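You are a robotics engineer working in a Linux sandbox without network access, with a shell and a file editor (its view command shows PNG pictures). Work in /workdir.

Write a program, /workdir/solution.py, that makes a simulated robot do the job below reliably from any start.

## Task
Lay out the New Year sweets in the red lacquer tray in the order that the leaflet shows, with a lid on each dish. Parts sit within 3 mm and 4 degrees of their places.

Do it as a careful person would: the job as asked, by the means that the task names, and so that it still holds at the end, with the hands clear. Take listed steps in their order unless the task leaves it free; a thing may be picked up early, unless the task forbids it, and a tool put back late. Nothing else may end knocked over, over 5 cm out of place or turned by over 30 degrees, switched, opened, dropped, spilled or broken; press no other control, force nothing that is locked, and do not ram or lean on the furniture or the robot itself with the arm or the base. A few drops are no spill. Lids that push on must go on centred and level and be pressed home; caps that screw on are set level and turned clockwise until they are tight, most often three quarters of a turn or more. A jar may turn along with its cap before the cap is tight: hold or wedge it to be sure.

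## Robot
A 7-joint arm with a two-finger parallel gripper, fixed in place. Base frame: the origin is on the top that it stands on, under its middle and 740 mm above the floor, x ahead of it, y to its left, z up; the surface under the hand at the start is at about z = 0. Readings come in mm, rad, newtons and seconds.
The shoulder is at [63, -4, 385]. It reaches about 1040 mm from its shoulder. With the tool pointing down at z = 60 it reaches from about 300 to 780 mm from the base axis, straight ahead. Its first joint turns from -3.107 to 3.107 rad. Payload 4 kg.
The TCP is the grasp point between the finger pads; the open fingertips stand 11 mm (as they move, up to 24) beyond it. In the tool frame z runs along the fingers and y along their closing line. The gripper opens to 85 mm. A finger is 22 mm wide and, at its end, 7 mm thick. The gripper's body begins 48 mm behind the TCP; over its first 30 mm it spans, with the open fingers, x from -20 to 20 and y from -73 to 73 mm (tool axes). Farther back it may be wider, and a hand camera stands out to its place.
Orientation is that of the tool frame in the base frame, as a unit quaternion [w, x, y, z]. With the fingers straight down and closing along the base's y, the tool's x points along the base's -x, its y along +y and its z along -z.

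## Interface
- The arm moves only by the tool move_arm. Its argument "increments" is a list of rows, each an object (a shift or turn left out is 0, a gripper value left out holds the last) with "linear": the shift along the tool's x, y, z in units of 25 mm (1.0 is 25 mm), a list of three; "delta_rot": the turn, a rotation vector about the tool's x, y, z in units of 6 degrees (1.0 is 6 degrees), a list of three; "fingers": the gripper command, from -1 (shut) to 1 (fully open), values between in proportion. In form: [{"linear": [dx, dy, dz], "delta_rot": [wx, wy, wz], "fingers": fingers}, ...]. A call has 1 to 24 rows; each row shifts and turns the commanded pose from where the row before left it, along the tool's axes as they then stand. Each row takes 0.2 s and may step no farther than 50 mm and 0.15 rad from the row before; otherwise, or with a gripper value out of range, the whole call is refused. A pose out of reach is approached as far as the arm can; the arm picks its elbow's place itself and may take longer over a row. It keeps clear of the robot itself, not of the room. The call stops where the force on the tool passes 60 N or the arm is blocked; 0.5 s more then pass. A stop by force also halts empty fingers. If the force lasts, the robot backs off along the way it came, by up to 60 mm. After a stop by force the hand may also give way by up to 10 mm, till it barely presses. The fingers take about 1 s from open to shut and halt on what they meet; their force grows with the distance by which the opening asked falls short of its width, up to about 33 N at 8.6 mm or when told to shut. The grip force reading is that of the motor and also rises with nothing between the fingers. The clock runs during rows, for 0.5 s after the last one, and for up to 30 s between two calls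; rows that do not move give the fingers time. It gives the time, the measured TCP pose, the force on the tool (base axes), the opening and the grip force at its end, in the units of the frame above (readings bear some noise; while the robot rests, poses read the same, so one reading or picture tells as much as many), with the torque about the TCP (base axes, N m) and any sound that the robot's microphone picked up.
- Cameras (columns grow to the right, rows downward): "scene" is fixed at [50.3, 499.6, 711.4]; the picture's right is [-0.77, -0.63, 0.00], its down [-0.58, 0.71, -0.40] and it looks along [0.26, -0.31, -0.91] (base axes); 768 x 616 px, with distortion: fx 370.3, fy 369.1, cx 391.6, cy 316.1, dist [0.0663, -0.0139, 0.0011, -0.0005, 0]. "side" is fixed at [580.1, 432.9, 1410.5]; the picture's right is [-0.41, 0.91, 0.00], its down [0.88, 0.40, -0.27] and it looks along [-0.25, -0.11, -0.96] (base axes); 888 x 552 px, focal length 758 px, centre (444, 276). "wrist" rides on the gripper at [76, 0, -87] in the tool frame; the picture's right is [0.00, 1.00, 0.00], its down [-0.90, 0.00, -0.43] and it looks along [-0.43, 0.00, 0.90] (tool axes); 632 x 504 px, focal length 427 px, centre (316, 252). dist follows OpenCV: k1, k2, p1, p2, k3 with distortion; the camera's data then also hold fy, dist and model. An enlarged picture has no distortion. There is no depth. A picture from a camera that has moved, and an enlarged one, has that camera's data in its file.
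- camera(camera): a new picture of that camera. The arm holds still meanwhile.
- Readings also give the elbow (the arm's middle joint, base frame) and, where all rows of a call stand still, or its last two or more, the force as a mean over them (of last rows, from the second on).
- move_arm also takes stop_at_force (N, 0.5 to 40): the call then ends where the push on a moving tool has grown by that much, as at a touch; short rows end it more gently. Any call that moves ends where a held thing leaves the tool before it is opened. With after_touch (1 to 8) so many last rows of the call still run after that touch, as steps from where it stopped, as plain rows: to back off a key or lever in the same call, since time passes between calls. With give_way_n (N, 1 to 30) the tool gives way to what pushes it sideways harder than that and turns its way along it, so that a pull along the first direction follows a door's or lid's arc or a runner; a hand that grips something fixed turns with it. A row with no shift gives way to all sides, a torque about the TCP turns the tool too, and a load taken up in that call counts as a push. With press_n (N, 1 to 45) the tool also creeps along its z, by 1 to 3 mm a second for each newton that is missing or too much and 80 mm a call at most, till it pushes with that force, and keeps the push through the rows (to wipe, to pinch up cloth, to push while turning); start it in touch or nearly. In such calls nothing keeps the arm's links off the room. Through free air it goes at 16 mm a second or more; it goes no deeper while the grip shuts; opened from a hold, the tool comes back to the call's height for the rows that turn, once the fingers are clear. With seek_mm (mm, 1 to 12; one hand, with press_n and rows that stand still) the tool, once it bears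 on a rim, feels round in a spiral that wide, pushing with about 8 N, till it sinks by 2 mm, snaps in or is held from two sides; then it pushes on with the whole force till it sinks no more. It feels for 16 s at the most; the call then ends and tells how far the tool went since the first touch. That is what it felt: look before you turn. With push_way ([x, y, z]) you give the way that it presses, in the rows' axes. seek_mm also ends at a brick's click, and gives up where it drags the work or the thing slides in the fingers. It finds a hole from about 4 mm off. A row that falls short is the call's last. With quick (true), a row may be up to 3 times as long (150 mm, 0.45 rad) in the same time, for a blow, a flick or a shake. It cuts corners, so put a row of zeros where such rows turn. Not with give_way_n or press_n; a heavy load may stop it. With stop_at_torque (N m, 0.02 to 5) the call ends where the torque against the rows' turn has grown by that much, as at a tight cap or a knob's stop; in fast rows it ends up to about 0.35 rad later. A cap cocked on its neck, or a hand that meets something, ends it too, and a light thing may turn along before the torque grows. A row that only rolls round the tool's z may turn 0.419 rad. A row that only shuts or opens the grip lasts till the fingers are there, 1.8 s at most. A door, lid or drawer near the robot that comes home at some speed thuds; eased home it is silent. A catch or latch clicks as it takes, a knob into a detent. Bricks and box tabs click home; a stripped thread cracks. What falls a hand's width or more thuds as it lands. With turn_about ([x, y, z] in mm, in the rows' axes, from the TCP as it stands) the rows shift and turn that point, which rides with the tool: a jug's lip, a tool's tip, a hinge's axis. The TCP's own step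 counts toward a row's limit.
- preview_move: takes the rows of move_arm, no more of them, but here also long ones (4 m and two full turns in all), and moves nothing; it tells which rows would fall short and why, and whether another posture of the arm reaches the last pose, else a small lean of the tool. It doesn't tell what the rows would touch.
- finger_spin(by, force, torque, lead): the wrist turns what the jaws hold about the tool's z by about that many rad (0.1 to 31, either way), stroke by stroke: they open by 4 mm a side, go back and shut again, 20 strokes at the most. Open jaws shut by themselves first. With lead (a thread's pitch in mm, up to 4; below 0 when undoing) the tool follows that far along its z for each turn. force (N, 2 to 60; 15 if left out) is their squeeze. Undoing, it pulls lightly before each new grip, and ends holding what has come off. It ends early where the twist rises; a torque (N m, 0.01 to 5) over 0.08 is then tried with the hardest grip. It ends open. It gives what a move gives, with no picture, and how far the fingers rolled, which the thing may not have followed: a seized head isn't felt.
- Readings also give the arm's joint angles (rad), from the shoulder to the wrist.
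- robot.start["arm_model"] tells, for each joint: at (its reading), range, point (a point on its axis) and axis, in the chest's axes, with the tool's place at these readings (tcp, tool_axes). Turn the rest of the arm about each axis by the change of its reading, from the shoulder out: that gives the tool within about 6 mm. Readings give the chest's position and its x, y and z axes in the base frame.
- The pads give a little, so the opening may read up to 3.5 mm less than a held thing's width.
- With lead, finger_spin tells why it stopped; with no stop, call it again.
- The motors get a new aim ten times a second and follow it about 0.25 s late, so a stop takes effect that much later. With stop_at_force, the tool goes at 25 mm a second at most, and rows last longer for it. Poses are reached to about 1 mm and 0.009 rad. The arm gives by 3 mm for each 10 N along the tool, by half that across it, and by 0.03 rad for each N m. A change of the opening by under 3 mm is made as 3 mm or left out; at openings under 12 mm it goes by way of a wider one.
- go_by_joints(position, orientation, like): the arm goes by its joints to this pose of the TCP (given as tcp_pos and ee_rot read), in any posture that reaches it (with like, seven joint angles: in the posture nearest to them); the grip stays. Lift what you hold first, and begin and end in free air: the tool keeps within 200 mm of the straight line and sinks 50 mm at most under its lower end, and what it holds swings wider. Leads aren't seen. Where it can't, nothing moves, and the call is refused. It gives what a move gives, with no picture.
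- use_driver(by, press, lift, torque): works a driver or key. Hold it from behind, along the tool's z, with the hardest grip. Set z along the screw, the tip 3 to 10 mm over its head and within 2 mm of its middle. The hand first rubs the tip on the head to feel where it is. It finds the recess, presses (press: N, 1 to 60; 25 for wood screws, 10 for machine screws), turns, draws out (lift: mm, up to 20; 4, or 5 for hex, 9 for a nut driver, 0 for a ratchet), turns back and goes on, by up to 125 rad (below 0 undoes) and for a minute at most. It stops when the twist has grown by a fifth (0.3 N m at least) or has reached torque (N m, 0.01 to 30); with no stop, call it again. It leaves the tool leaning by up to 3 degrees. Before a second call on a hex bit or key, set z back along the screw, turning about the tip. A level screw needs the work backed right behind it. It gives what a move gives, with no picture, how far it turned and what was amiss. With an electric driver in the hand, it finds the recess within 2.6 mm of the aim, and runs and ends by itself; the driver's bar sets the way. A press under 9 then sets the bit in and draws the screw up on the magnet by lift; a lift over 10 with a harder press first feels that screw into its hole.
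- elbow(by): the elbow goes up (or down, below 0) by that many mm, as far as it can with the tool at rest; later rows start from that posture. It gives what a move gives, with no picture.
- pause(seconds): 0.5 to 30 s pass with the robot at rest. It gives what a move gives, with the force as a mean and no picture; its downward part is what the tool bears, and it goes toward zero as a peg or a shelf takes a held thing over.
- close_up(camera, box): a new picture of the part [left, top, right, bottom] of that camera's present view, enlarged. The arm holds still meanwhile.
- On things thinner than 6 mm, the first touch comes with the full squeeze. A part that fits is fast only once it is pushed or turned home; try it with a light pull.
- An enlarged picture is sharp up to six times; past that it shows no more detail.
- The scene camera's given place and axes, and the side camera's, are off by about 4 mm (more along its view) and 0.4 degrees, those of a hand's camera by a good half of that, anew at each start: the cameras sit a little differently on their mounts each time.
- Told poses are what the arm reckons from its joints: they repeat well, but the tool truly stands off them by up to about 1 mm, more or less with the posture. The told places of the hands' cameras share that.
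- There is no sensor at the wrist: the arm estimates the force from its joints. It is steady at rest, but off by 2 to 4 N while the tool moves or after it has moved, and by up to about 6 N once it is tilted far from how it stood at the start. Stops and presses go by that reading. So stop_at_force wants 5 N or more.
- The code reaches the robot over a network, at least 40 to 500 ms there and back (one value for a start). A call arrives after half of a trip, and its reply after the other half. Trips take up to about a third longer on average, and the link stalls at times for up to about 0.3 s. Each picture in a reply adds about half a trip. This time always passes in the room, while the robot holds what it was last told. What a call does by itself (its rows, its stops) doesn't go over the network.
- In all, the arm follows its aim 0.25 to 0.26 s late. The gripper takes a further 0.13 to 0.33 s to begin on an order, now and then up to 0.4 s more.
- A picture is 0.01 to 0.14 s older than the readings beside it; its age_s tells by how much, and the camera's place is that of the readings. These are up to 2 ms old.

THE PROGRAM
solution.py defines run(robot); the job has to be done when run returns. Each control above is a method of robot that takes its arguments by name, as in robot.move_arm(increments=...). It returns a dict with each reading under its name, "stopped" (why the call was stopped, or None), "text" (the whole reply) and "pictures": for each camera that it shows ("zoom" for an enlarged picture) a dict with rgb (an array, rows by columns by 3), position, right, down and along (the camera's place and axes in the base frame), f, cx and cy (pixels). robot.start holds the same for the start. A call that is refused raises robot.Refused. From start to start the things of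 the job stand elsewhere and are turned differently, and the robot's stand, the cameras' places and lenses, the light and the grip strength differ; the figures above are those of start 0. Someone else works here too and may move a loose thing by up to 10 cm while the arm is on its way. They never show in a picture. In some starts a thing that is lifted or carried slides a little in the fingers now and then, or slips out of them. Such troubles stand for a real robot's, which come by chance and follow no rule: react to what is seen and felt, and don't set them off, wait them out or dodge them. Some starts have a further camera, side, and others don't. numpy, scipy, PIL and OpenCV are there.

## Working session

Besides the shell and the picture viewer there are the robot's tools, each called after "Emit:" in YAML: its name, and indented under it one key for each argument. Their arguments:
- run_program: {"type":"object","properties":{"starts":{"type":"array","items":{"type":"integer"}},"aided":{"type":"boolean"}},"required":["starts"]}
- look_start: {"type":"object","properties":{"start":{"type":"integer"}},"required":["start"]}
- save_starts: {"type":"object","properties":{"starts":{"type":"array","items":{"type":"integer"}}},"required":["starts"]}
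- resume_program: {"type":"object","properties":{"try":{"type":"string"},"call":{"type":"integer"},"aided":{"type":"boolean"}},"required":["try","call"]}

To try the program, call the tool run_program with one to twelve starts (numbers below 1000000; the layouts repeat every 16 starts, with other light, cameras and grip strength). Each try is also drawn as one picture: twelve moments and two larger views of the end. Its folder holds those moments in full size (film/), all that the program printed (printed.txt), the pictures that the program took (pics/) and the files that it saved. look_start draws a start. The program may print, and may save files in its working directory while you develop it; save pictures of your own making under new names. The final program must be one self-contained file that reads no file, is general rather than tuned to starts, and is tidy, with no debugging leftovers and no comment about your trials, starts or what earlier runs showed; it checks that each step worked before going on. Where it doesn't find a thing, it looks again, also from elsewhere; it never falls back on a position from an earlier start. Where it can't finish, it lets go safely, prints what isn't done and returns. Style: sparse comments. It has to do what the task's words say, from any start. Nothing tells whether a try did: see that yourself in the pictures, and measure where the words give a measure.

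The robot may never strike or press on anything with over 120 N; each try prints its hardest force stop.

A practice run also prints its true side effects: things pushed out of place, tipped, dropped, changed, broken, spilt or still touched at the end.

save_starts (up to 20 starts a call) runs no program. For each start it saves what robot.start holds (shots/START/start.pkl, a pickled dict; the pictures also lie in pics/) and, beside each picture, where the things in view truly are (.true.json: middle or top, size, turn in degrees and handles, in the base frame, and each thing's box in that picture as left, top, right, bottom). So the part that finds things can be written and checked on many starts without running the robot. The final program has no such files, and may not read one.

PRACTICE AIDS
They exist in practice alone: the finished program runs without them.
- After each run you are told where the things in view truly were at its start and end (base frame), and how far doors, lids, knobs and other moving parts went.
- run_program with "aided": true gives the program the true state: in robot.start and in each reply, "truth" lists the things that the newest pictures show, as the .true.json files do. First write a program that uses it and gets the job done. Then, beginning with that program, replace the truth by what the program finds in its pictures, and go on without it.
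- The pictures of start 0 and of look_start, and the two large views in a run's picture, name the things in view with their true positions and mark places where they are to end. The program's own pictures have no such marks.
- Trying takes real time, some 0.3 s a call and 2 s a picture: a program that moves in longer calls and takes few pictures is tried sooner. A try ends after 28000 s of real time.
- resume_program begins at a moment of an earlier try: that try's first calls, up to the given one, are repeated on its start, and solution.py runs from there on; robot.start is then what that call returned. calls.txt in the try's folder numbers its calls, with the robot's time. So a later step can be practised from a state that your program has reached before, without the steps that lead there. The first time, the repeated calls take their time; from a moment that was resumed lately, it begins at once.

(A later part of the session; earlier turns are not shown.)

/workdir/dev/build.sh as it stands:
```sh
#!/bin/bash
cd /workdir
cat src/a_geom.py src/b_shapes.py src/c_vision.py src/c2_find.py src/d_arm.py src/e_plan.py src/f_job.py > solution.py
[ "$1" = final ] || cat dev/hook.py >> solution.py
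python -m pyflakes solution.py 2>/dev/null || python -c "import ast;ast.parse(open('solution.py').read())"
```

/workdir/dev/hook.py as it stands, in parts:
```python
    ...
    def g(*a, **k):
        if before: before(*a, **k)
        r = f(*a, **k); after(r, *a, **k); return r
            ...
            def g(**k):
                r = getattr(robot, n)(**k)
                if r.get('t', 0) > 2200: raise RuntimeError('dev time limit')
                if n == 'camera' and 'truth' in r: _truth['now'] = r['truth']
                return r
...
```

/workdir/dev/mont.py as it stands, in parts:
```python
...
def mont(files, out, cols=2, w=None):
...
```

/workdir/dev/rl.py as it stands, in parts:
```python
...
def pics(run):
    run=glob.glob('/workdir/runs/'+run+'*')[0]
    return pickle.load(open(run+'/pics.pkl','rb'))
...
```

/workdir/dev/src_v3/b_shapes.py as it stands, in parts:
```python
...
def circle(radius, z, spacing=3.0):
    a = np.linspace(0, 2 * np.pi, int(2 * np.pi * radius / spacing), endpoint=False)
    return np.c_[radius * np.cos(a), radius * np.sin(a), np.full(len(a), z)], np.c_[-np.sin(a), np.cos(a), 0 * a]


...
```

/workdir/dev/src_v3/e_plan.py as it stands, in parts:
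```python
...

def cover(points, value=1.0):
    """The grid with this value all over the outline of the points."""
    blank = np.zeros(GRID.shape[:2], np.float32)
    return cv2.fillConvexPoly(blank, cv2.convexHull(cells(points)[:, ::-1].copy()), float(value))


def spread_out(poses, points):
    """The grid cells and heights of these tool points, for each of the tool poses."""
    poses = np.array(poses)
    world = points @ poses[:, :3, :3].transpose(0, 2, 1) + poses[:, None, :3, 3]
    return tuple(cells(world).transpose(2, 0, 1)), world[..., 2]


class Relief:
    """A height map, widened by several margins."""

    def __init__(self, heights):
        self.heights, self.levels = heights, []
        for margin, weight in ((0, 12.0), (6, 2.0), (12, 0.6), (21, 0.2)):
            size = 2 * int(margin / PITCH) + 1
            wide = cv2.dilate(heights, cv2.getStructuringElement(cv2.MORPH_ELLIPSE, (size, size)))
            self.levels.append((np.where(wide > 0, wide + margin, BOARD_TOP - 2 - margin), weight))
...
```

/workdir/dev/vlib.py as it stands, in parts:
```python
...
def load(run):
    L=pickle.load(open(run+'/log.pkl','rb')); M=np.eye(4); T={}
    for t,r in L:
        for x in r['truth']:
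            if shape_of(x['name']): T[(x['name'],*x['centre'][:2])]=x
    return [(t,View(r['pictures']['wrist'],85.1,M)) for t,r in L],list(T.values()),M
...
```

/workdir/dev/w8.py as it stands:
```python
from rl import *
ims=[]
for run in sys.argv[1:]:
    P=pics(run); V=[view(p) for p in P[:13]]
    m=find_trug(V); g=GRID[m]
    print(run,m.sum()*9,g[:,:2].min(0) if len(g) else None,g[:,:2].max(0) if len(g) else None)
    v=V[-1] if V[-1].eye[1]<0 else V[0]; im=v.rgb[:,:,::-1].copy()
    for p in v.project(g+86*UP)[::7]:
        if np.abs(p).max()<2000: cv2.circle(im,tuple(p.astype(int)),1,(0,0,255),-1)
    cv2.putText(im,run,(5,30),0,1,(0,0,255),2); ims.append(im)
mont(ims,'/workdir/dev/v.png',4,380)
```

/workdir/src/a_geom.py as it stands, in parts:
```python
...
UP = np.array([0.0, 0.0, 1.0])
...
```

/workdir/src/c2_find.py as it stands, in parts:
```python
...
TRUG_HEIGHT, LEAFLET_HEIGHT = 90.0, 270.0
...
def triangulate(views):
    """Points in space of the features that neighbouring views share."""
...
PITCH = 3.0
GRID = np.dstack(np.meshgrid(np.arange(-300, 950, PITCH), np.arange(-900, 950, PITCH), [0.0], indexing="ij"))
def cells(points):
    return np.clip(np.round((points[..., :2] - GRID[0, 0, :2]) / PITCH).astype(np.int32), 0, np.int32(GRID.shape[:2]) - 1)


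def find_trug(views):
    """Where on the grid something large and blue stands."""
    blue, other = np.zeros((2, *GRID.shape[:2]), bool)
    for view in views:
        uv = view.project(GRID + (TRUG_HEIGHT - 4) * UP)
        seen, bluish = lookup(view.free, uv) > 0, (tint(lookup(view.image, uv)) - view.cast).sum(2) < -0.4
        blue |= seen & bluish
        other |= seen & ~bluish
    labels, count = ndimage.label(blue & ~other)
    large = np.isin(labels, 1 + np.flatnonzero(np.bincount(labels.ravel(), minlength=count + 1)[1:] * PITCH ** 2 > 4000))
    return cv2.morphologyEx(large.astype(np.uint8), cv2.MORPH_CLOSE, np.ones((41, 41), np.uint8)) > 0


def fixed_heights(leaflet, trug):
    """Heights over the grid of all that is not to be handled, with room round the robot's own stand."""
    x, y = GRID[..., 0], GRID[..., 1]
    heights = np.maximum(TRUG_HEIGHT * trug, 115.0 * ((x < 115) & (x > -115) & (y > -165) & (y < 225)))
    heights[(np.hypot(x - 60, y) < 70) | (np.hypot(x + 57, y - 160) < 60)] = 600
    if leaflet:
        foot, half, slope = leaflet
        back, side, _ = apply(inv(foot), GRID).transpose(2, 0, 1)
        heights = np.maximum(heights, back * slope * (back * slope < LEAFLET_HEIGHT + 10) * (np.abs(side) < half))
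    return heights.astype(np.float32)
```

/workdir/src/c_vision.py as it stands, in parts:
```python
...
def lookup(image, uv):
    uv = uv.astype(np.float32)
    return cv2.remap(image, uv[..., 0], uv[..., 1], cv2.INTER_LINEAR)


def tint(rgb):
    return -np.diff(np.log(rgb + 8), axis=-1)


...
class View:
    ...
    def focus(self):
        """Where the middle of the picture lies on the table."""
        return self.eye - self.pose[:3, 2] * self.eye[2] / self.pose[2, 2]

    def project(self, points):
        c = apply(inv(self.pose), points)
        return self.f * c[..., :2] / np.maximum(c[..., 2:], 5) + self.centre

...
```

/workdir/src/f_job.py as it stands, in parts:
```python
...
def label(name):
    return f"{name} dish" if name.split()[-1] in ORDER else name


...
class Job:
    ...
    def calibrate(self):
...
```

```bash
cd /workdir && sed -n 280,540p src/f_job.py; cat dev/hook.py; cat dev/rl.py
```

```text
        i, j = min(zip(*linear_sum_assignment(costs.min(2))), key=lambda pair: costs[pair].min())
        k = costs[i, j].argmin()
        return parts[i], seats[j], *choices[k], detour[j, k] < direct[j, k]

    # ---- taking a part

    def sight(self, part, view):
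        """Finds the part again near its last place. Returns whether it lies much as it was thought to."""
        hints = search(view, part.shape, part.pose[2, 3], part.pose[:3, 3], 60, 2)
        found = settle(part.shape, [part.pose] + [f.pose for f in hints], [view], 3, self.blockers(part))
        seen = found.score > part.shape.good - 0.22 and found.share > 0.5
        other = any(same_spot(Part(part.name, part.shape, found.pose), p) for p in self.seated.values())
        if other or not seen or identify(part.shape, found.pose, [view], part.name) != part.name:
            raise Trouble(f"the {label(part.name)} is not where it was")
        if part.shape is CUP:
            tipping = rotvec(aiming(part.pose[:3, 2], found.pose[:3, 2]))
            found.pose = stepped(part.pose, np.r_[(found.pose - part.pose)[:3, 3], tipping])
        change, part.pose = offset(part.pose, found.pose), found.pose
        return np.linalg.norm(change[:3]) < 15 and np.linalg.norm(change[3:]) < 0.25

    def close_in(self, part, grasp, hold):
        """Brings the fingers to just above the part, measuring it on the way. Returns whether it lay as expected."""
        arm, shape, views = self.arm, part.shape, [self.look()]
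        if not self.sight(part, views[0]):
            return False
        self.must(arm.move(part.pose @ grasp.drawn_back(hold, 14), 15, stop_at_force=10))
        views.append(self.look())
        found = settle(shape, [part.pose], views, 1.5, self.blockers(part))
        if gap(found.pose, part.pose) > 8 or fit(shape, found.pose, views[1:], 1, LOOSE).score < shape.good - 0.3:
            self.must(arm.move(standing_off(arm.aim)))
            return False
        part.pose = found.pose
        return True

    def take(self, part, grasp, hold):
        """Picks the part up. Returns False if it lies otherwise than planned for."""
        arm = self.arm
        arm.untangle()
        arm.opening = grasp.opening
        self.travel(standing_off(part.pose @ hold))
        # Only a hand that comes from the part's top sees enough of it to measure it again.
        if hold[2, 2] < -0.5 and not self.close_in(part, grasp, hold):
            return False
        if reach_margin(part.pose @ hold) < -2:
            raise Trouble(f"the {label(part.name)} is out of reach with this hold")
        self.must(arm.move(part.pose @ grasp.drawn_back(hold, 8), 8, stop_at_force=TOUCH))
        arm.move(part.pose @ hold, 4, stop_at_force=TOUCH)
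        if np.linalg.norm(offset(arm.pose, part.pose @ hold)[:3]) > 4.5:
            raise Trouble(f"the fingers did not get down round the {label(part.name)}")
        reached = arm.pose
        arm.grip(grasp.width - 12)
        if not grasp.filled(arm.width):
            raise Trouble(f"the fingers did not close on the {label(part.name)}")
        self.held, self.grasp = part, grasp
        self.in_hand = frame((inv(reached) @ part.pose @ hold)[:3, 3] * (1, 0, 1)) @ inv(hold)
        self.origin = part.pose
        self.must(arm.move(raised(arm.aim, 30), 10))
        if grasp.final:
            self.check_hold(self.look(), (2, 2, 2, 0.02, 0.02, 0.04))
        return True

    def check_hold(self, view, sigmas):
        """Measures how the held part sits in the fingers."""
        part = self.held
        found = track(part.shape, view.tool @ self.in_hand, view, sigmas)
        if found.score < part.shape.good - 0.35:
            raise Trouble(f"the {label(part.name)} is not seen in the fingers")
        part.pose, self.in_hand = found.pose, inv(view.tool) @ found.pose

    # ---- setting it down

    def bare_spot(self):
        """A place on the table with room all round and in easy reach."""
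        room = PITCH * ndimage.distance_transform_edt(self.ground * (self.relief().heights == 0))
        out, away = (np.linalg.norm((GRID - p)[..., :2], axis=2) for p in (SHOULDER, self.arm.pose[:3, 3]))
        merit = np.minimum(room, 110) - 0.4 * np.maximum(0, np.abs(out - 460) - 70) - 0.03 * away
        return GRID[np.unravel_index(merit.argmax(), merit.shape)]

    def put_by(self, seat):
        """Sets the held part on bare ground, as upright as the hold allows and turned to suit its seat."""
        arm, part, hold = self.arm, self.held, inv(self.in_hand)
        slant = frame(turn=unit(np.cross(UP, hold[:3, 2])) * max(0, tilt(hold @ DOWN) - STEEPEST))
        body = apply(slant, part.shape.body)
        slant = frame(-body.mean(0) * (1, 1, 0) + (BOARD_TOP - body[:, 2].min()) * UP) @ slant
        grasp, spot = GRASPS[part.shape.name][0], self.bare_spot()
        places = np.array([frame(spot) @ spin(a) for a in ROUND[::2]])
        setting = self.setting_costs(grasp, seat, [])
        later = [(self.awkwardness(grasp, T @ grasp.holds) + setting).min() for T in places]
        goal = places[np.argmin(self.awkwardness(self.grasp, places @ slant @ hold) + later)] @ slant @ hold
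        self.travel(raised(goal, 20))
        arm.move(raised(goal, -BOARD_TOP - 6), 3, stop_at_force=TOUCH)
        self.must(None)
        self.let_go()
        self.doubt(part)

    def check_place(self, view, sigmas, dish=None):
        """Measures where the tray stands, by the tray itself or by one of its dishes."""
        shape, pose = (DISH, dish.pose) if dish else (TRAY, self.tray)
        others = self.blockers(dish) + ([(self.held.shape, self.held.pose)] if self.held else [])
        found = track(shape, pose, view, sigmas, others, (10, 10, 1.0, 1e-4, 1e-4, 0.2))
        if found.score < shape.good - 0.35:
            raise TrayMoved("the tray is not where it was")
        self.shift_tray(levelled(found.pose) @ inv(pose) @ self.tray)

    def set_down(self, seat):
        arm, part, dish = self.arm, self.held, self.dish_under(seat)
        entry = LID_LIP if dish else TRAY_HEIGHT - TRAY_FLOOR
        turn = np.eye(4)
        if part.shape is CUP:
            tools = [self.place_of(seat) @ spin(a) @ inv(self.in_hand) for a in ROUND]
            turning = np.abs([wrap(roll(T) - roll(arm.aim)) for T in tools])
            turn = spin(ROUND[np.argmin(self.awkwardness(self.grasp, tools) + 0.1 * turning)])

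        def over(height, aside=(0, 0)):
            return self.place_of(seat) @ frame((*aside, height)) @ turn @ inv(self.in_hand)

        for aside in ((0, 0), (0, 0), (1, 0), (-1, 0), (0, 1), (0, -1)):
            behind = over(0) @ frame((-38, 0, -50))
            self.travel(within_reach(raised(behind, max(0, over(52)[2, 3] - behind[2, 3]))))
            for sigmas, heights in ((ROUGH, (52, entry + 20)), (FINE, (entry + 8, entry + 4.5, entry + 1.5))):
                view = self.look()
                self.check_hold(view, UNMOVED)
                self.check_place(view, sigmas, dish)
                if reach_margin(over(0)) < -1:
                    raise Trouble(f"the place of the {label(seat)} is out of reach with this hold")
                for height in heights:
                    self.must(arm.move(over(height, aside), 3 + height / 4, stop_at_force=10))
            arm.move(over(-5, aside), 2, stop_at_force=TOUCH)
            self.must(None)
            if offset(over(0), arm.pose)[2] < 0.5 * entry:
                break
            self.must(arm.move(raised(arm.aim, 25), 8))
        else:
            raise Trouble(f"the {label(seat)} does not go into its place")
        self.let_go()
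        self.loose.remove(part)
        self.seated[seat], part.pose = part, self.place_of(seat)
        self.must(arm.move(standing_off(raised(arm.aim, -30))))
        if self.sitting(seat, self.look()) <= 0:
            self.inspect([seat])

    def let_go(self):
        arm, grasp = self.arm, self.grasp
        self.held.pose, self.held = arm.pose @ self.in_hand, None
        arm.grip(grasp.width + 10)
        self.must(arm.move(within_reach(grasp.drawn_back(arm.aim, 17 if grasp.final else 50)), 8))

    def sitting(self, seat, view):
        """How strongly the view speaks for (above 0) or against the part being well in this seat."""
        part = self.seated[seat]
        if part.shape is not LID:
            self.check_place(view, ROUGH)
        place = self.place_of(seat)
        found = track(part.shape, place, view, (1.5, 1.5, 0.7, 0.003, 0.003, 0.03), self.blockers(part))
        miss, weight = offset(place, found.pose), max(0, found.score - part.shape.good + 0.32)
        # The part cannot lie below its seat: that much of the miss is an error in depth.
        ray = view.eye - place[:3, 3]
        miss[:3] -= min(0, miss[2]) * ray / ray[2]
        turned = abs(miss[5]) > 0.06 and part.shape is not CUP
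        if np.hypot(*miss[:2]) > 2.6 or miss[2] > 2.2 or tilt(found.pose) > 0.045 or turned:
            return -weight
        if weight:
            part.pose = stepped(place, miss * (1, 1, 0, 0, 0, 1))
        return weight

    def uncovered(self):
        """The filled seats that can be seen; the lids bear witness for their dishes."""
        return [seat for seat in self.seated if f"lid on {seat}" not in self.seated]

    def inspect(self, seats):
        """Checks these seats from all sides. What does not sit right has to be found and set again."""
        votes = Counter()
        for view in self.look_from_all_sides(self.tray[:3, 3] + 40 * UP, 235):
            self.check_place(view, ROUGH)
            votes.update({seat: self.sitting(seat, view) for seat in seats})
        wrong = [seat for seat in seats if votes[seat] <= 0]
        for seat in wrong:
            self.doubt(self.seated.pop(seat))
        if wrong:
            raise Trouble(f"the {label(wrong[0])} does not sit right")

    # ---- the whole

    def recover(self):
        """Sets down what is held where it came from and draws the open hand up."""
        arm, part = self.arm, self.held
        arm.grip(arm.opening)
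        if part:
            try:
                self.must(None)
                self.travel(within_reach(raised(self.origin, 25) @ inv(self.in_hand)))
            except Trouble:
                pass
            for _ in range(4):
                if arm.width < max(1.0, self.grasp.width - 6) or arm.move(raised(arm.aim, -40), 5, stop_at_force=TOUCH):
                    break
            part.pose = arm.pose @ self.in_hand
        if self.target in self.loose:
            self.doubt(self.target)
        self.held = self.target = None
        arm.grip(arm.width + 10)
        arm.move(within_reach(arm.aim @ frame(-20 * UP)), 10, stop_at_force=20)
        arm.move(within_reach(raised(arm.aim, 40)), 10, stop_at_force=20)
        arm.untangle()

    def open_seats(self):
        """The seats still to fill, in order, but for those given up and the lids of missing dishes."""
        return [s for s in SEATS if s not in self.seated and self.failures[kind(s)] < (16 if kind(s) == "lid" else 8)
                and (kind(s) != "lid" or s.split()[-1] in self.seated)]

    def fill(self, seats):
        """Brings one part to one of these seats, or a step nearer to it."""
        name = kind(seats[0])
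        for _ in range(4):
            self.target, seat, grasp, hold, detour = self.plan([p for p in self.loose if p.name == name], seats)
            self.failed_holds.append((grasp, self.target.pose, hold))
            try:
                if self.take(self.target, grasp, hold):
                    self.failures[name] += int(detour)
                    self.put_by(seat) if detour else self.set_down(seat)
                    self.failed_holds, self.target = [], None
                    return
            except (Slipped, TrayMoved):
                self.failed_holds.pop()
                raise
        raise Trouble(f"the {label(name)} cannot be made out clearly")

    def run(self):
        while sum(self.failures.values()) < 40 and self.failures["looking"] < 6:
            step = "looking"
            try:
                if not self.tray_found:
                    self.survey()
                    if self.seated:
                        self.inspect(self.uncovered())
                while self.missing():
                    self.seek(self.missing()[0])
                seats = [s for s in self.open_seats() if any(p.name == kind(s) for p in self.loose)]
                if not seats:
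                    self.inspect(self.uncovered())
                    break
                step = kind(seats[0])
                self.fill([s for s in seats if kind(s) == step])
            except (Trouble, self.robot.Refused) as trouble:
                print(f"Trying again: {trouble}")
                self.failures[step] += 1
                self.tray_found &= not isinstance(trouble, TrayMoved)
                self.recover()
        self.arm.move(within_reach(raised(self.arm.aim, max(0, 250 - self.arm.aim[2, 3]))), stop_at_force=20)
        undone = [label(seat) for seat in SEATS if seat not in self.seated]
        print("Not done: " + ", ".join(undone) if undone else "All is in place.")


def run(robot):
    Job(robot).run()


# ==== dev hooks
import pickle, time, traceback
np.set_printoptions(precision=2, suppress=True, linewidth=220)
_log = open('log.txt', 'w'); _pics = []; _truth = {}; _t0 = time.time()
def L(*a): print(*a, file=_log); _log.flush()
def _p(T): return np.r_[T[:3, 3], np.degrees(yaw(T)), np.degrees(tilt(T))]
def _terr(shape, T):
    c = apply(T, UP * shape.height / 2); key = {'tray': 'lacquer', 'dish': 'sweet dish', 'cup': 'cup', 'lid': 'petal lid'}[shape.name]
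    X = [x for x in _truth.get('now', []) if key in x['name'] and 'board' not in x['name']]
    if not X: return ''
    x = min(X, key=lambda x: np.linalg.norm(c - x['centre']))
    dy = yaw(T) - np.radians(x['yaw']) - (np.pi / 2 + FIFTH / 2 if shape is TRAY else 0)
    return 'err %s' % np.r_[c - x['centre'], np.degrees(wrap(dy, shape.period)) if shape.period else 0, np.degrees(tilt(T)) - x['tilt']]
def _wrap(owner, name, after, before=None):
    f = owner[name] if isinstance(owner, dict) else getattr(owner, name)
    def g(*a, **k):
        if before: before(*a, **k)
        r = f(*a, **k); after(r, *a, **k); return r
    if isinstance(owner, dict): owner[name] = g
    else: setattr(owner, name, g)
_quiet = [0]
def _follow(r, arm, poses, **o):
    rp = arm.reply
    extra = [l for l in rp['text'].split('\n') if 'sound' in l or 'click' in l or 'thud' in l]
    if not _quiet[0] or r: L('    mv n%d t%.0f' % (len(poses), rp['t']), np.array(rp['tcp_pos']), 'miss', offset(poses[-1], arm.pose)[:3].round(1), np.degrees(offset(poses[-1], arm.pose)[3:]).round(1), 'F', np.array(rp['contact_force']).round(0), 'w', rp['width'], 'q', np.array(rp['joint angles'])[[2, 4, 6]].round(1), (r or '')[:90], *extra)
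_wrap(Arm, 'follow', _follow)
def _look(v, job):
    _pics.append(dict(jpg=cv2.imencode('.png', v.rgb)[1], told=v.told, f=v.f, centre=v.centre, width=v.width, mount=job.mount.copy(), truth=_truth.get('now'), held=job.held and job.held.name, in_hand=job.in_hand, tray=job.tray, seated={k: p.pose for k, p in job.seated.items()}, fits=[]))
    v.index = len(_pics) - 1
_wrap(Job, 'look', _look)
_depth = [0]
def _fitted(r, shape, guesses, views, *a, **k):
    _depth[0] -= 1
    if _depth[0] == 0 and not _quiet[0]:
        L('  fit pic%d' % views[-1].index, shape.name, _p(r.pose), 'score %.2f share %.2f' % (r.score, r.share), 'd', offset(guesses[0], r.pose)[:3].round(1), np.degrees(offset(guesses[0], r.pose)[3:]).round(1), _terr(shape, r.pose))
        _pics[views[-1].index]['fits'].append((shape.name, r.pose, guesses[0], r.score))
def _in(*a, **k): _depth[0] += 1
for _n in ('refine', 'settle'): _wrap(globals(), _n, _fitted, _in)
_wrap(globals(), 'track', lambda r, sh, g, v, *a, **k: _fitted(r, sh, [g], [v]), _in)
def _surveyed(r, job):
    _quiet[0] = 0
    L('SURVEY tray', _p(job.tray), 'mount', offset(np.eye(4), job.mount) * [1, 1, 1, 57, 57, 57], 'pics', len(_pics), 'cpu', round(time.time() - _t0))
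    for p in job.loose: L('   ', p.name, _p(p.pose))
def _q(*a, **k): _quiet[0] = 1
_wrap(Job, 'survey', _surveyed, _q)
def _looked(r, job, name):
    _quiet[0] = 0; last = job.last_seen.get(name, job.tray)
    L('SEEK', name, _p(last), 'gone', dict(job.gone), 'pics', len(_pics), 'cpu', round(time.time() - _t0))
    for p in job.loose:
        if gap(p.pose, last) < 150 or p.name == name: L('   ', p.name, _p(p.pose), _terr(p.shape, p.pose))
    L('    true', [(x['name'].split()[0], x['centre'], x['yaw'], x['tilt']) for x in _truth.get('now', []) if 'yaw' in x and np.hypot(*(x['centre'][:2] - last[:2, 3])) < 120 and 'board' not in x['name']])
    _pics[-1]['round'] = (name, last, [(p.name, p.pose) for p in job.loose])
    for q in _pics[-3:]: q['fits'] += [(p.shape.name, p.pose, p.pose, 0) for p in job.loose if p.name == name]
_wrap(Job, 'seek', _looked, _q)
_wrap(globals(), 'find_fallen', lambda r, v, name, spot, *a: L('FALLEN', name, spot, r and _p(r.pose), 'pics', len(_pics)))
_wrap(Job, 'bare_spot', lambda r, job: L('SPOT', r))
_wrap(globals(), 'find_leaflet', lambda r, v: L('leaflet', r and (_p(r[0]), r[1], r[2])))
def _planned(r, job, parts, seats):
    part, seat, grasp, hold, detour = r; A = part.pose @ hold; B = job.place_of(seat) @ hold
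    L('PLAN', part.name, _p(part.pose), '->', seat, 'grasp', GRASPS[part.shape.name].index(grasp), 'DETOUR' * int(detour), 'lean', round(split(hold)[1][1], 2), 'tilt', round(tilt(A @ DOWN), 2), 'margins', round(reach_margin(A)), round(reach_margin(B)), 'roll', round(roll(A), 1), round(roll(B), 1), 'crowd',
      *[job.relief(part, w).crowding([T], hand_points(grasp.opening)).round(1) for T, w in ((A, part), (B, job.dish_under(seat)))])
_wrap(Job, 'plan', _planned)
def _set(r, job, seat):
    p = job.seated.get(seat)
    if p: L('SET', seat, _p(inv(job.place_of(seat)) @ p.pose), 't', job.arm.reply['t'], 'cpu', round(time.time() - _t0))
_wrap(Job, 'set_down', _set)
_trouble_init = Trouble.__init__
def _ti(self, *a): _quiet[0] = 0; _depth[0] = 0; L('TROUBLE', *a); _trouble_init(self, *a)
Trouble.__init__ = _ti
_run = run
def run(robot):
    class Spy:
        start, Refused = robot.start, robot.Refused
        def __getattr__(self, n):
            def g(**k):
                r = getattr(robot, n)(**k)
                if r.get('t', 0) > 2200: raise RuntimeError('dev time limit')
                if n == 'camera' and 'truth' in r: _truth['now'] = r['truth']
                return r
            return g
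    try: _run(Spy())
    except Exception: traceback.print_exc(file=_log); print(traceback.format_exc()[-300:])
    pickle.dump(_pics, open('pics.pkl', 'wb')); _log.close()
from vlib import *
SH={s.name:s for s in (TRAY,DISH,CUP,LID)}
def pics(run):
    run=glob.glob('/workdir/runs/'+run+'*')[0]
    return pickle.load(open(run+'/pics.pkl','rb'))
def view(p):
    T=p['told']
    return View(dict(rgb=cv2.imdecode(p['jpg'],1),f=p['f'],cx=p['centre'][0]+.5,cy=p['centre'][1]+.5,right=T[:3,0],down=T[:3,1],along=T[:3,2],position=T[:3,3]),p['width'],p['mount'])
def show(p,raw=False):
    v=view(p); im=v.rgb[:,:,::-1].copy()
    if not raw:
        for (n,T,g,s),col in zip(p['fits'],[(255,0,0),(0,0,255),(255,0,255),(255,255,0)]*3): im=draw(v,[(SH[n],T)],im,col)
    return im
if __name__=='__main__':
    P=pics(sys.argv[1]); ids=sys.argv[3:]
    ims=[]
    for i in ids:
        im=show(P[int(i.rstrip('r'))],i.endswith('r')); cv2.putText(im,i,(5,20),0,.7,(0,0,255),2); ims.append(im)
    cols=min(3,len(ids)); mont(ims,'/workdir/dev/v.png',cols,int(sys.argv[2]) or None)
```

```bash
cd /workdir && ls runs | tail -40 && cat > dev/w9.py <<'EOF'
from rl import *
def trug2(views, thr):
    blue, other = np.zeros((2, *GRID.shape[:2]), bool)
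    for view in views:
        uv = view.project(GRID + (TRUG_HEIGHT - 4) * UP)
        seen, bluish = lookup(view.free, uv) > 0, (tint(lookup(view.image, uv)) - view.cast).sum(2) < thr
        blue |= seen & bluish
        other |= seen & ~bluish
    labels, count = ndimage.label(blue & ~other)
    large = np.isin(labels, 1 + np.flatnonzero(np.bincount(labels.ravel(), minlength=count + 1)[1:] * PITCH ** 2 > 4000))
    return large
ims=[]
for run in sys.argv[2:]:
    P=pics(run); V=[view(p) for p in P[:13]]
    thr=float(sys.argv[1])
    m=trug2(V,thr); g=GRID[m]
    box=cv2.minAreaRect(g[:,:2].astype(np.float32)) if len(g) else None
    print(run,m.sum()*9,ndimage.label(m)[1],np.round(box[0]),np.round(box[1]),round(box[2]))
    v=min(V,key=lambda v:np.linalg.norm(v.focus[:2]-box[0])); im=v.rgb[:,:,::-1].copy()
    for p in v.project(g+86*UP)[::7]:
        if np.abs(p).max()<2000: cv2.circle(im,tuple(p.astype(int)),1,(0,0,255),-1)
    pts=cv2.boxPoints(box); cv2.polylines(im,[v.project(np.c_[pts,np.full(4,86)]).astype(np.int32)],True,(0,255,0),2)
    cv2.putText(im,run,(5,30),0,1,(0,0,255),2); ims.append(im)
mont(ims,'/workdir/dev/v.png',4,380)
EOF
dev/build.sh final; cd dev && python w9.py -0.3 018_start96 018_start97 018_start98 018_start99 018_start102 018_start104 018_start105 021_start103 021_start230 021_start233 021_start238 021_start217 021_start221 021_start219 021_start218 022_start60
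```

```text
011_start47
011_start48
012_start47
013_start47
014_start47
015_start49
015_start50
015_start52
015_start53
016_start16
016_start35
016_start49
016_start53
017_start49
017_start52
017_start53
018_start102
018_start103
018_start104
018_start105
018_start96
018_start97
018_start98
018_start99
021_start103
021_start217
021_start218
021_start219
021_start221
021_start230
021_start233
021_start238
022_start58
022_start59
022_start60
022_start61
022_start62
022_start63
023_start65
023_start69
018_start96 32616 1 [ 336. -315.] [228. 294.] 90
018_start97 33633 1 [ -53. -529.] [233. 295.] 45
018_start98 31932 1 [ 339. -318.] [228. 294.] 90
018_start99 39285 1 [  13. -459.] [231. 295.] 45
018_start102 39969 1 [  14. -461.] [233. 297.] 45
018_start104 32571 1 [ 330. -316.] [294. 231.] 0
018_start105 34137 1 [ 333. -368.] [231. 294.] 90
021_start103 32283 1 [ 334. -366.] [228. 291.] 90
021_start230 38970 1 [  11. -458.] [233. 295.] 45
021_start233 33606 1 [ 338. -368.] [231. 297.] 90
021_start238 33264 1 [ -58. -532.] [235. 297.] 45
021_start217 33867 1 [ 340. -366.] [234. 297.] 90
021_start221 31356 1 [ 338. -314.] [294. 229.] 1
021_start219 35082 1 [ 334. -368.] [231. 297.] 90
021_start218 33426 1 [ -58. -531.] [235. 299.] 45
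022_start60 30915 1 [ 336. -320.] [231. 294.] 90
```

View /workdir/dev/v.png

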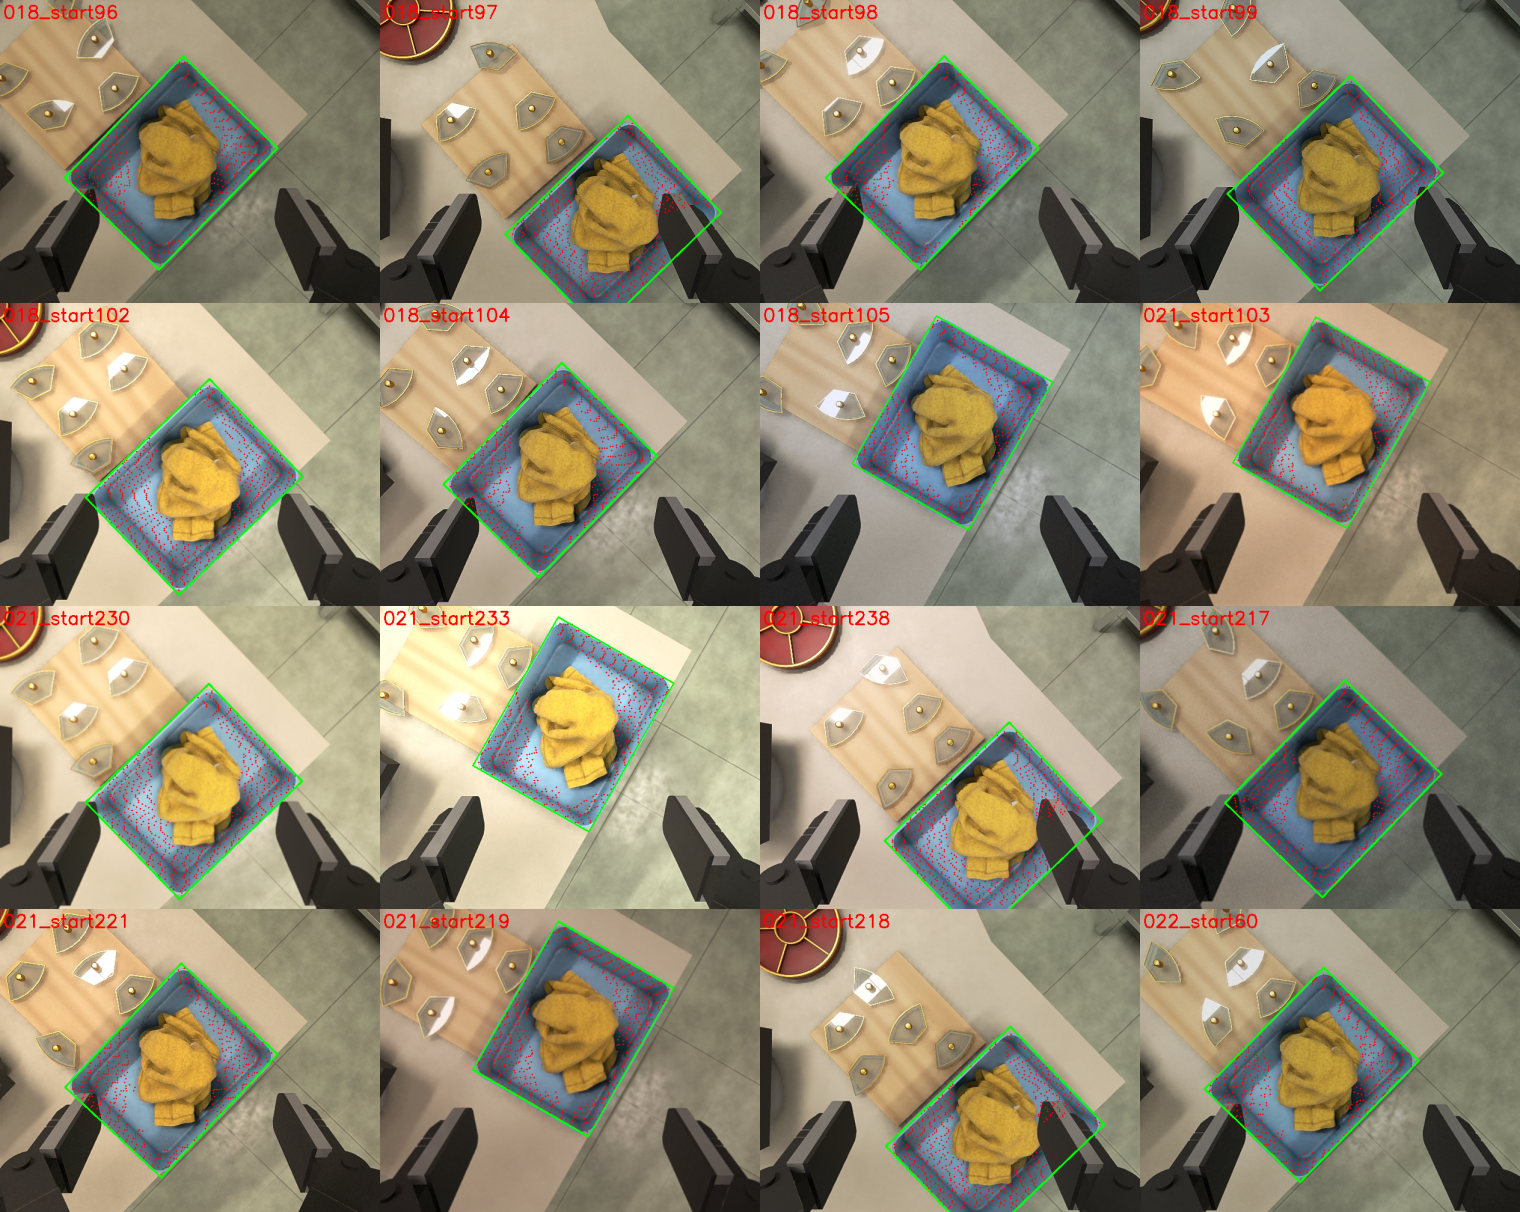

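```bash
cd /workdir && python - <<'EOF'
import re
s=open('src/c2_find.py').read()
old=s[s.index('def find_trug'):s.index('def fixed_heights')]
new='''def cover(points, value=1.0):
    """The grid with this value all over the outline of the points."""
    blank = np.zeros(GRID.shape[:2], np.float32)
    return cv2.fillConvexPoly(blank, cv2.convexHull(cells(points)[:, ::-1].copy()), float(value))


def find_trug(views):
    """Where on the grid something large and blue stands."""
    blue, other, trug = np.zeros((3, *GRID.shape[:2]), bool)
    for view in views:
        uv = view.project(GRID + (TRUG_HEIGHT - 4) * UP)
        seen, bluish = lookup(view.free, uv) > 0, (tint(lookup(view.image, uv)) - view.cast).sum(2) < -0.3
        blue |= seen & bluish
        other |= seen & ~bluish
    patches = ndimage.label(blue & ~other)[0]
    for k in np.flatnonzero(np.bincount(patches.ravel())[1:] * PITCH ** 2 > 4000):
        trug |= cover(GRID[patches == k + 1]) > 0
    return trug


'''
s=s.replace(old,new); open('src/c2_find.py','w').write(s)
s=open('src/e_plan.py').read()
old=s[s.index('def cover('):s.index('def spread_out')]
s=s.replace(old,''); open('src/e_plan.py','w').write(s)
EOF
dev/build.sh final; cd dev; R="018_start96 018_start97 018_start98 018_start99 018_start102 018_start104 018_start105 021_start103 021_start230 021_start233 021_start238 021_start217 021_start221 021_start219 021_start218 022_start60 022_start58 022_start59 022_start61 022_start62 022_start63 023_start65 023_start69"; python w8.py $R; python w9.py -0.2 $R; grep -h -i -o "[^;]*basket[^;]*" ../runs/023_start65/*.txt | head -5; python - <<'EOF'
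import json,glob
for f in glob.glob('/workdir/shots/0/**/*.true.json',recursive=True)[:3]:
    d=json.load(open(f))
    d=d if isinstance(d,list) else d.get('things',d)
    for x in d:
        if 'bask' in str(x) or 'cloth' in str(x) or 'trug' in str(x): print(f,x)
EOF
```

```text
018_start96 68184 [ 189. -429.] [ 483. -201.]
018_start97 66222 [-186. -705.] [ 120. -354.]
018_start98 67986 [ 192. -432.] [ 486. -204.]
018_start99 68292 [-162. -633.] [ 189. -291.]
018_start102 69264 [-165. -639.] [ 189. -294.]
018_start104 68571 [ 183. -432.] [ 477. -201.]
018_start105 68706 [ 186. -483.] [ 480. -252.]
021_start103 67338 [ 189. -480.] [ 480. -252.]
021_start230 68418 [-165. -636.] [ 186. -294.]
021_start233 69273 [ 189. -483.] [ 486. -252.]
021_start238 66438 [-189. -708.] [ 117. -357.]
021_start217 69786 [ 192. -483.] [ 489. -249.]
021_start221 67410 [ 192. -429.] [ 483. -198.]
021_start219 69732 [ 186. -483.] [ 483. -252.]
021_start218 67059 [-186. -711.] [ 117. -354.]
022_start60 68607 [ 189. -435.] [ 483. -204.]
022_start58 65583 [-183. -708.] [ 117. -360.]
022_start59 67698 [ 189. -480.] [ 483. -252.]
022_start61 67482 [ 189. -429.] [ 483. -201.]
022_start62 50148 [-186. -705.] [ 117. -357.]
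022_start63 68841 [ 135. -480.] [ 429. -249.]
023_start65 66015 [-186. -705.] [ 117. -354.]
023_start69 68760 [ 186. -432.] [ 483. -201.]
018_start96 33498 1 [ 336. -315.] [234. 294.] 90
018_start97 34065 1 [ -53. -528.] [235. 297.] 46
018_start98 36486 2 [ 150. -170.] [345. 835.] 52
018_start99 39825 1 [  14. -458.] [233. 295.] 45
018_start102 40590 1 [  14. -460.] [235. 297.] 45
018_start104 33525 1 [ 330. -316.] [294. 231.] 0
018_start105 39231 2 [ 218. -129.] [352. 849.] 26
021_start103 33111 1 [ 336. -366.] [228. 294.] 90
021_start230 39708 1 [  11. -458.] [233. 295.] 45
021_start233 34596 1 [ 338. -368.] [231. 297.] 90
021_start238 34587 1 [ -57. -531.] [238. 297.] 45
021_start217 39564 2 [ 222. -127.] [355. 856.] 26
021_start221 32049 1 [ 338. -314.] [294. 229.] 1
021_start219 35775 1 [ 333. -366.] [234. 300.] 90
021_start218 34425 1 [ -58. -531.] [240. 299.] 45
022_start60 32049 1 [ 334. -320.] [231. 297.] 90
022_start58 33570 1 [ -58. -533.] [238. 297.] 45
022_start59 33363 1 [ 336. -368.] [294. 231.] 0
022_start61 31968 1 [ 337. -317.] [295. 229.] 1
022_start62 33075 1 [ -56. -530.] [233. 293.] 45
022_start63 35388 1 [ 282. -364.] [231. 294.] 90
023_start65 34020 1 [ -56. -527.] [235. 297.] 45
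023_start69 34353 1 [ 334. -316.] [297. 231.] 0
```

```bash
cd /workdir && python - <<'EOF'
s=open('src/c2_find.py').read()
old=s[s.index('    patches = ndimage.label(blue & ~other)[0]'):s.index('def fixed_heights')]
new='''    patches = ndimage.label(blue & ~other)[0]
    large = np.isin(patches, 1 + np.flatnonzero(np.bincount(patches.ravel())[1:] * PITCH ** 2 > 4000))
    groups, count = ndimage.label(ndimage.maximum_filter(large, 21))
    for k in range(count):
        trug |= cover(GRID[large & (groups == k + 1)]) > 0
    return trug


'''
s=s.replace(old,new); open('src/c2_find.py','w').write(s)
EOF
dev/build.sh final; cd dev; python w8.py 022_start62 023_start65 021_start230 018_start98 018_start105 021_start217 021_start238 021_start233; cat > w10.py <<'EOF'
from rl import *
for run in sys.argv[1:]:
    P=pics(run); V=[view(p) for p in P[:13]]
    for v in V: v.calibrate(P[17]['mount'])
    m=find_trug(V); p=triangulate(V); c=cells(p); z=p[m[c[:,0],c[:,1]],2]
    print(run,len(z),np.percentile(z,[10,50,80,90,97,100]).round())
EOF
python w10.py 022_start62 023_start65 021_start230 018_start98 018_start105 021_start217
```

```text
022_start62 64431 [-186. -705.] [ 117. -357.]
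023_start65 66015 [-186. -705.] [ 117. -354.]
021_start230 68418 [-165. -636.] [ 186. -294.]
018_start98 67986 [ 192. -432.] [ 486. -204.]
018_start105 68706 [ 186. -483.] [ 480. -252.]
021_start217 69786 [ 192. -483.] [ 489. -249.]
021_start238 66438 [-189. -708.] [ 117. -357.]
021_start233 69273 [ 189. -483.] [ 486. -252.]
022_start62 12 [21. 70. 79. 87. 88. 89.]
023_start65 9 [16. 20. 65. 74. 77. 78.]
021_start230 39 [12. 27. 72. 82. 89. 98.]
018_start98 138 [ 10.  27.  52.  69.  88. 115.]
018_start105 143 [ 18.  34.  56.  82. 102. 156.]
021_start217 71 [12. 35. 66. 75. 91. 94.]
```

```bash
cd /workdir && dev/build.sh final && python dev/names.py; grep -n -i -E "hook|chaos|truth|pickle|open\(|debug" solution.py; wc -l solution.py; md5sum solution.py; rm -rf dev/src_v4; cp -r src dev/src_v4
```

```text
unused ['_', '__init__', '__post_init__']
undefined []
attrs? []
long [] lines 1556
1556 solution.py
2b3075020ccf4cf0a75a5330c5cf3cc1  solution.py
```

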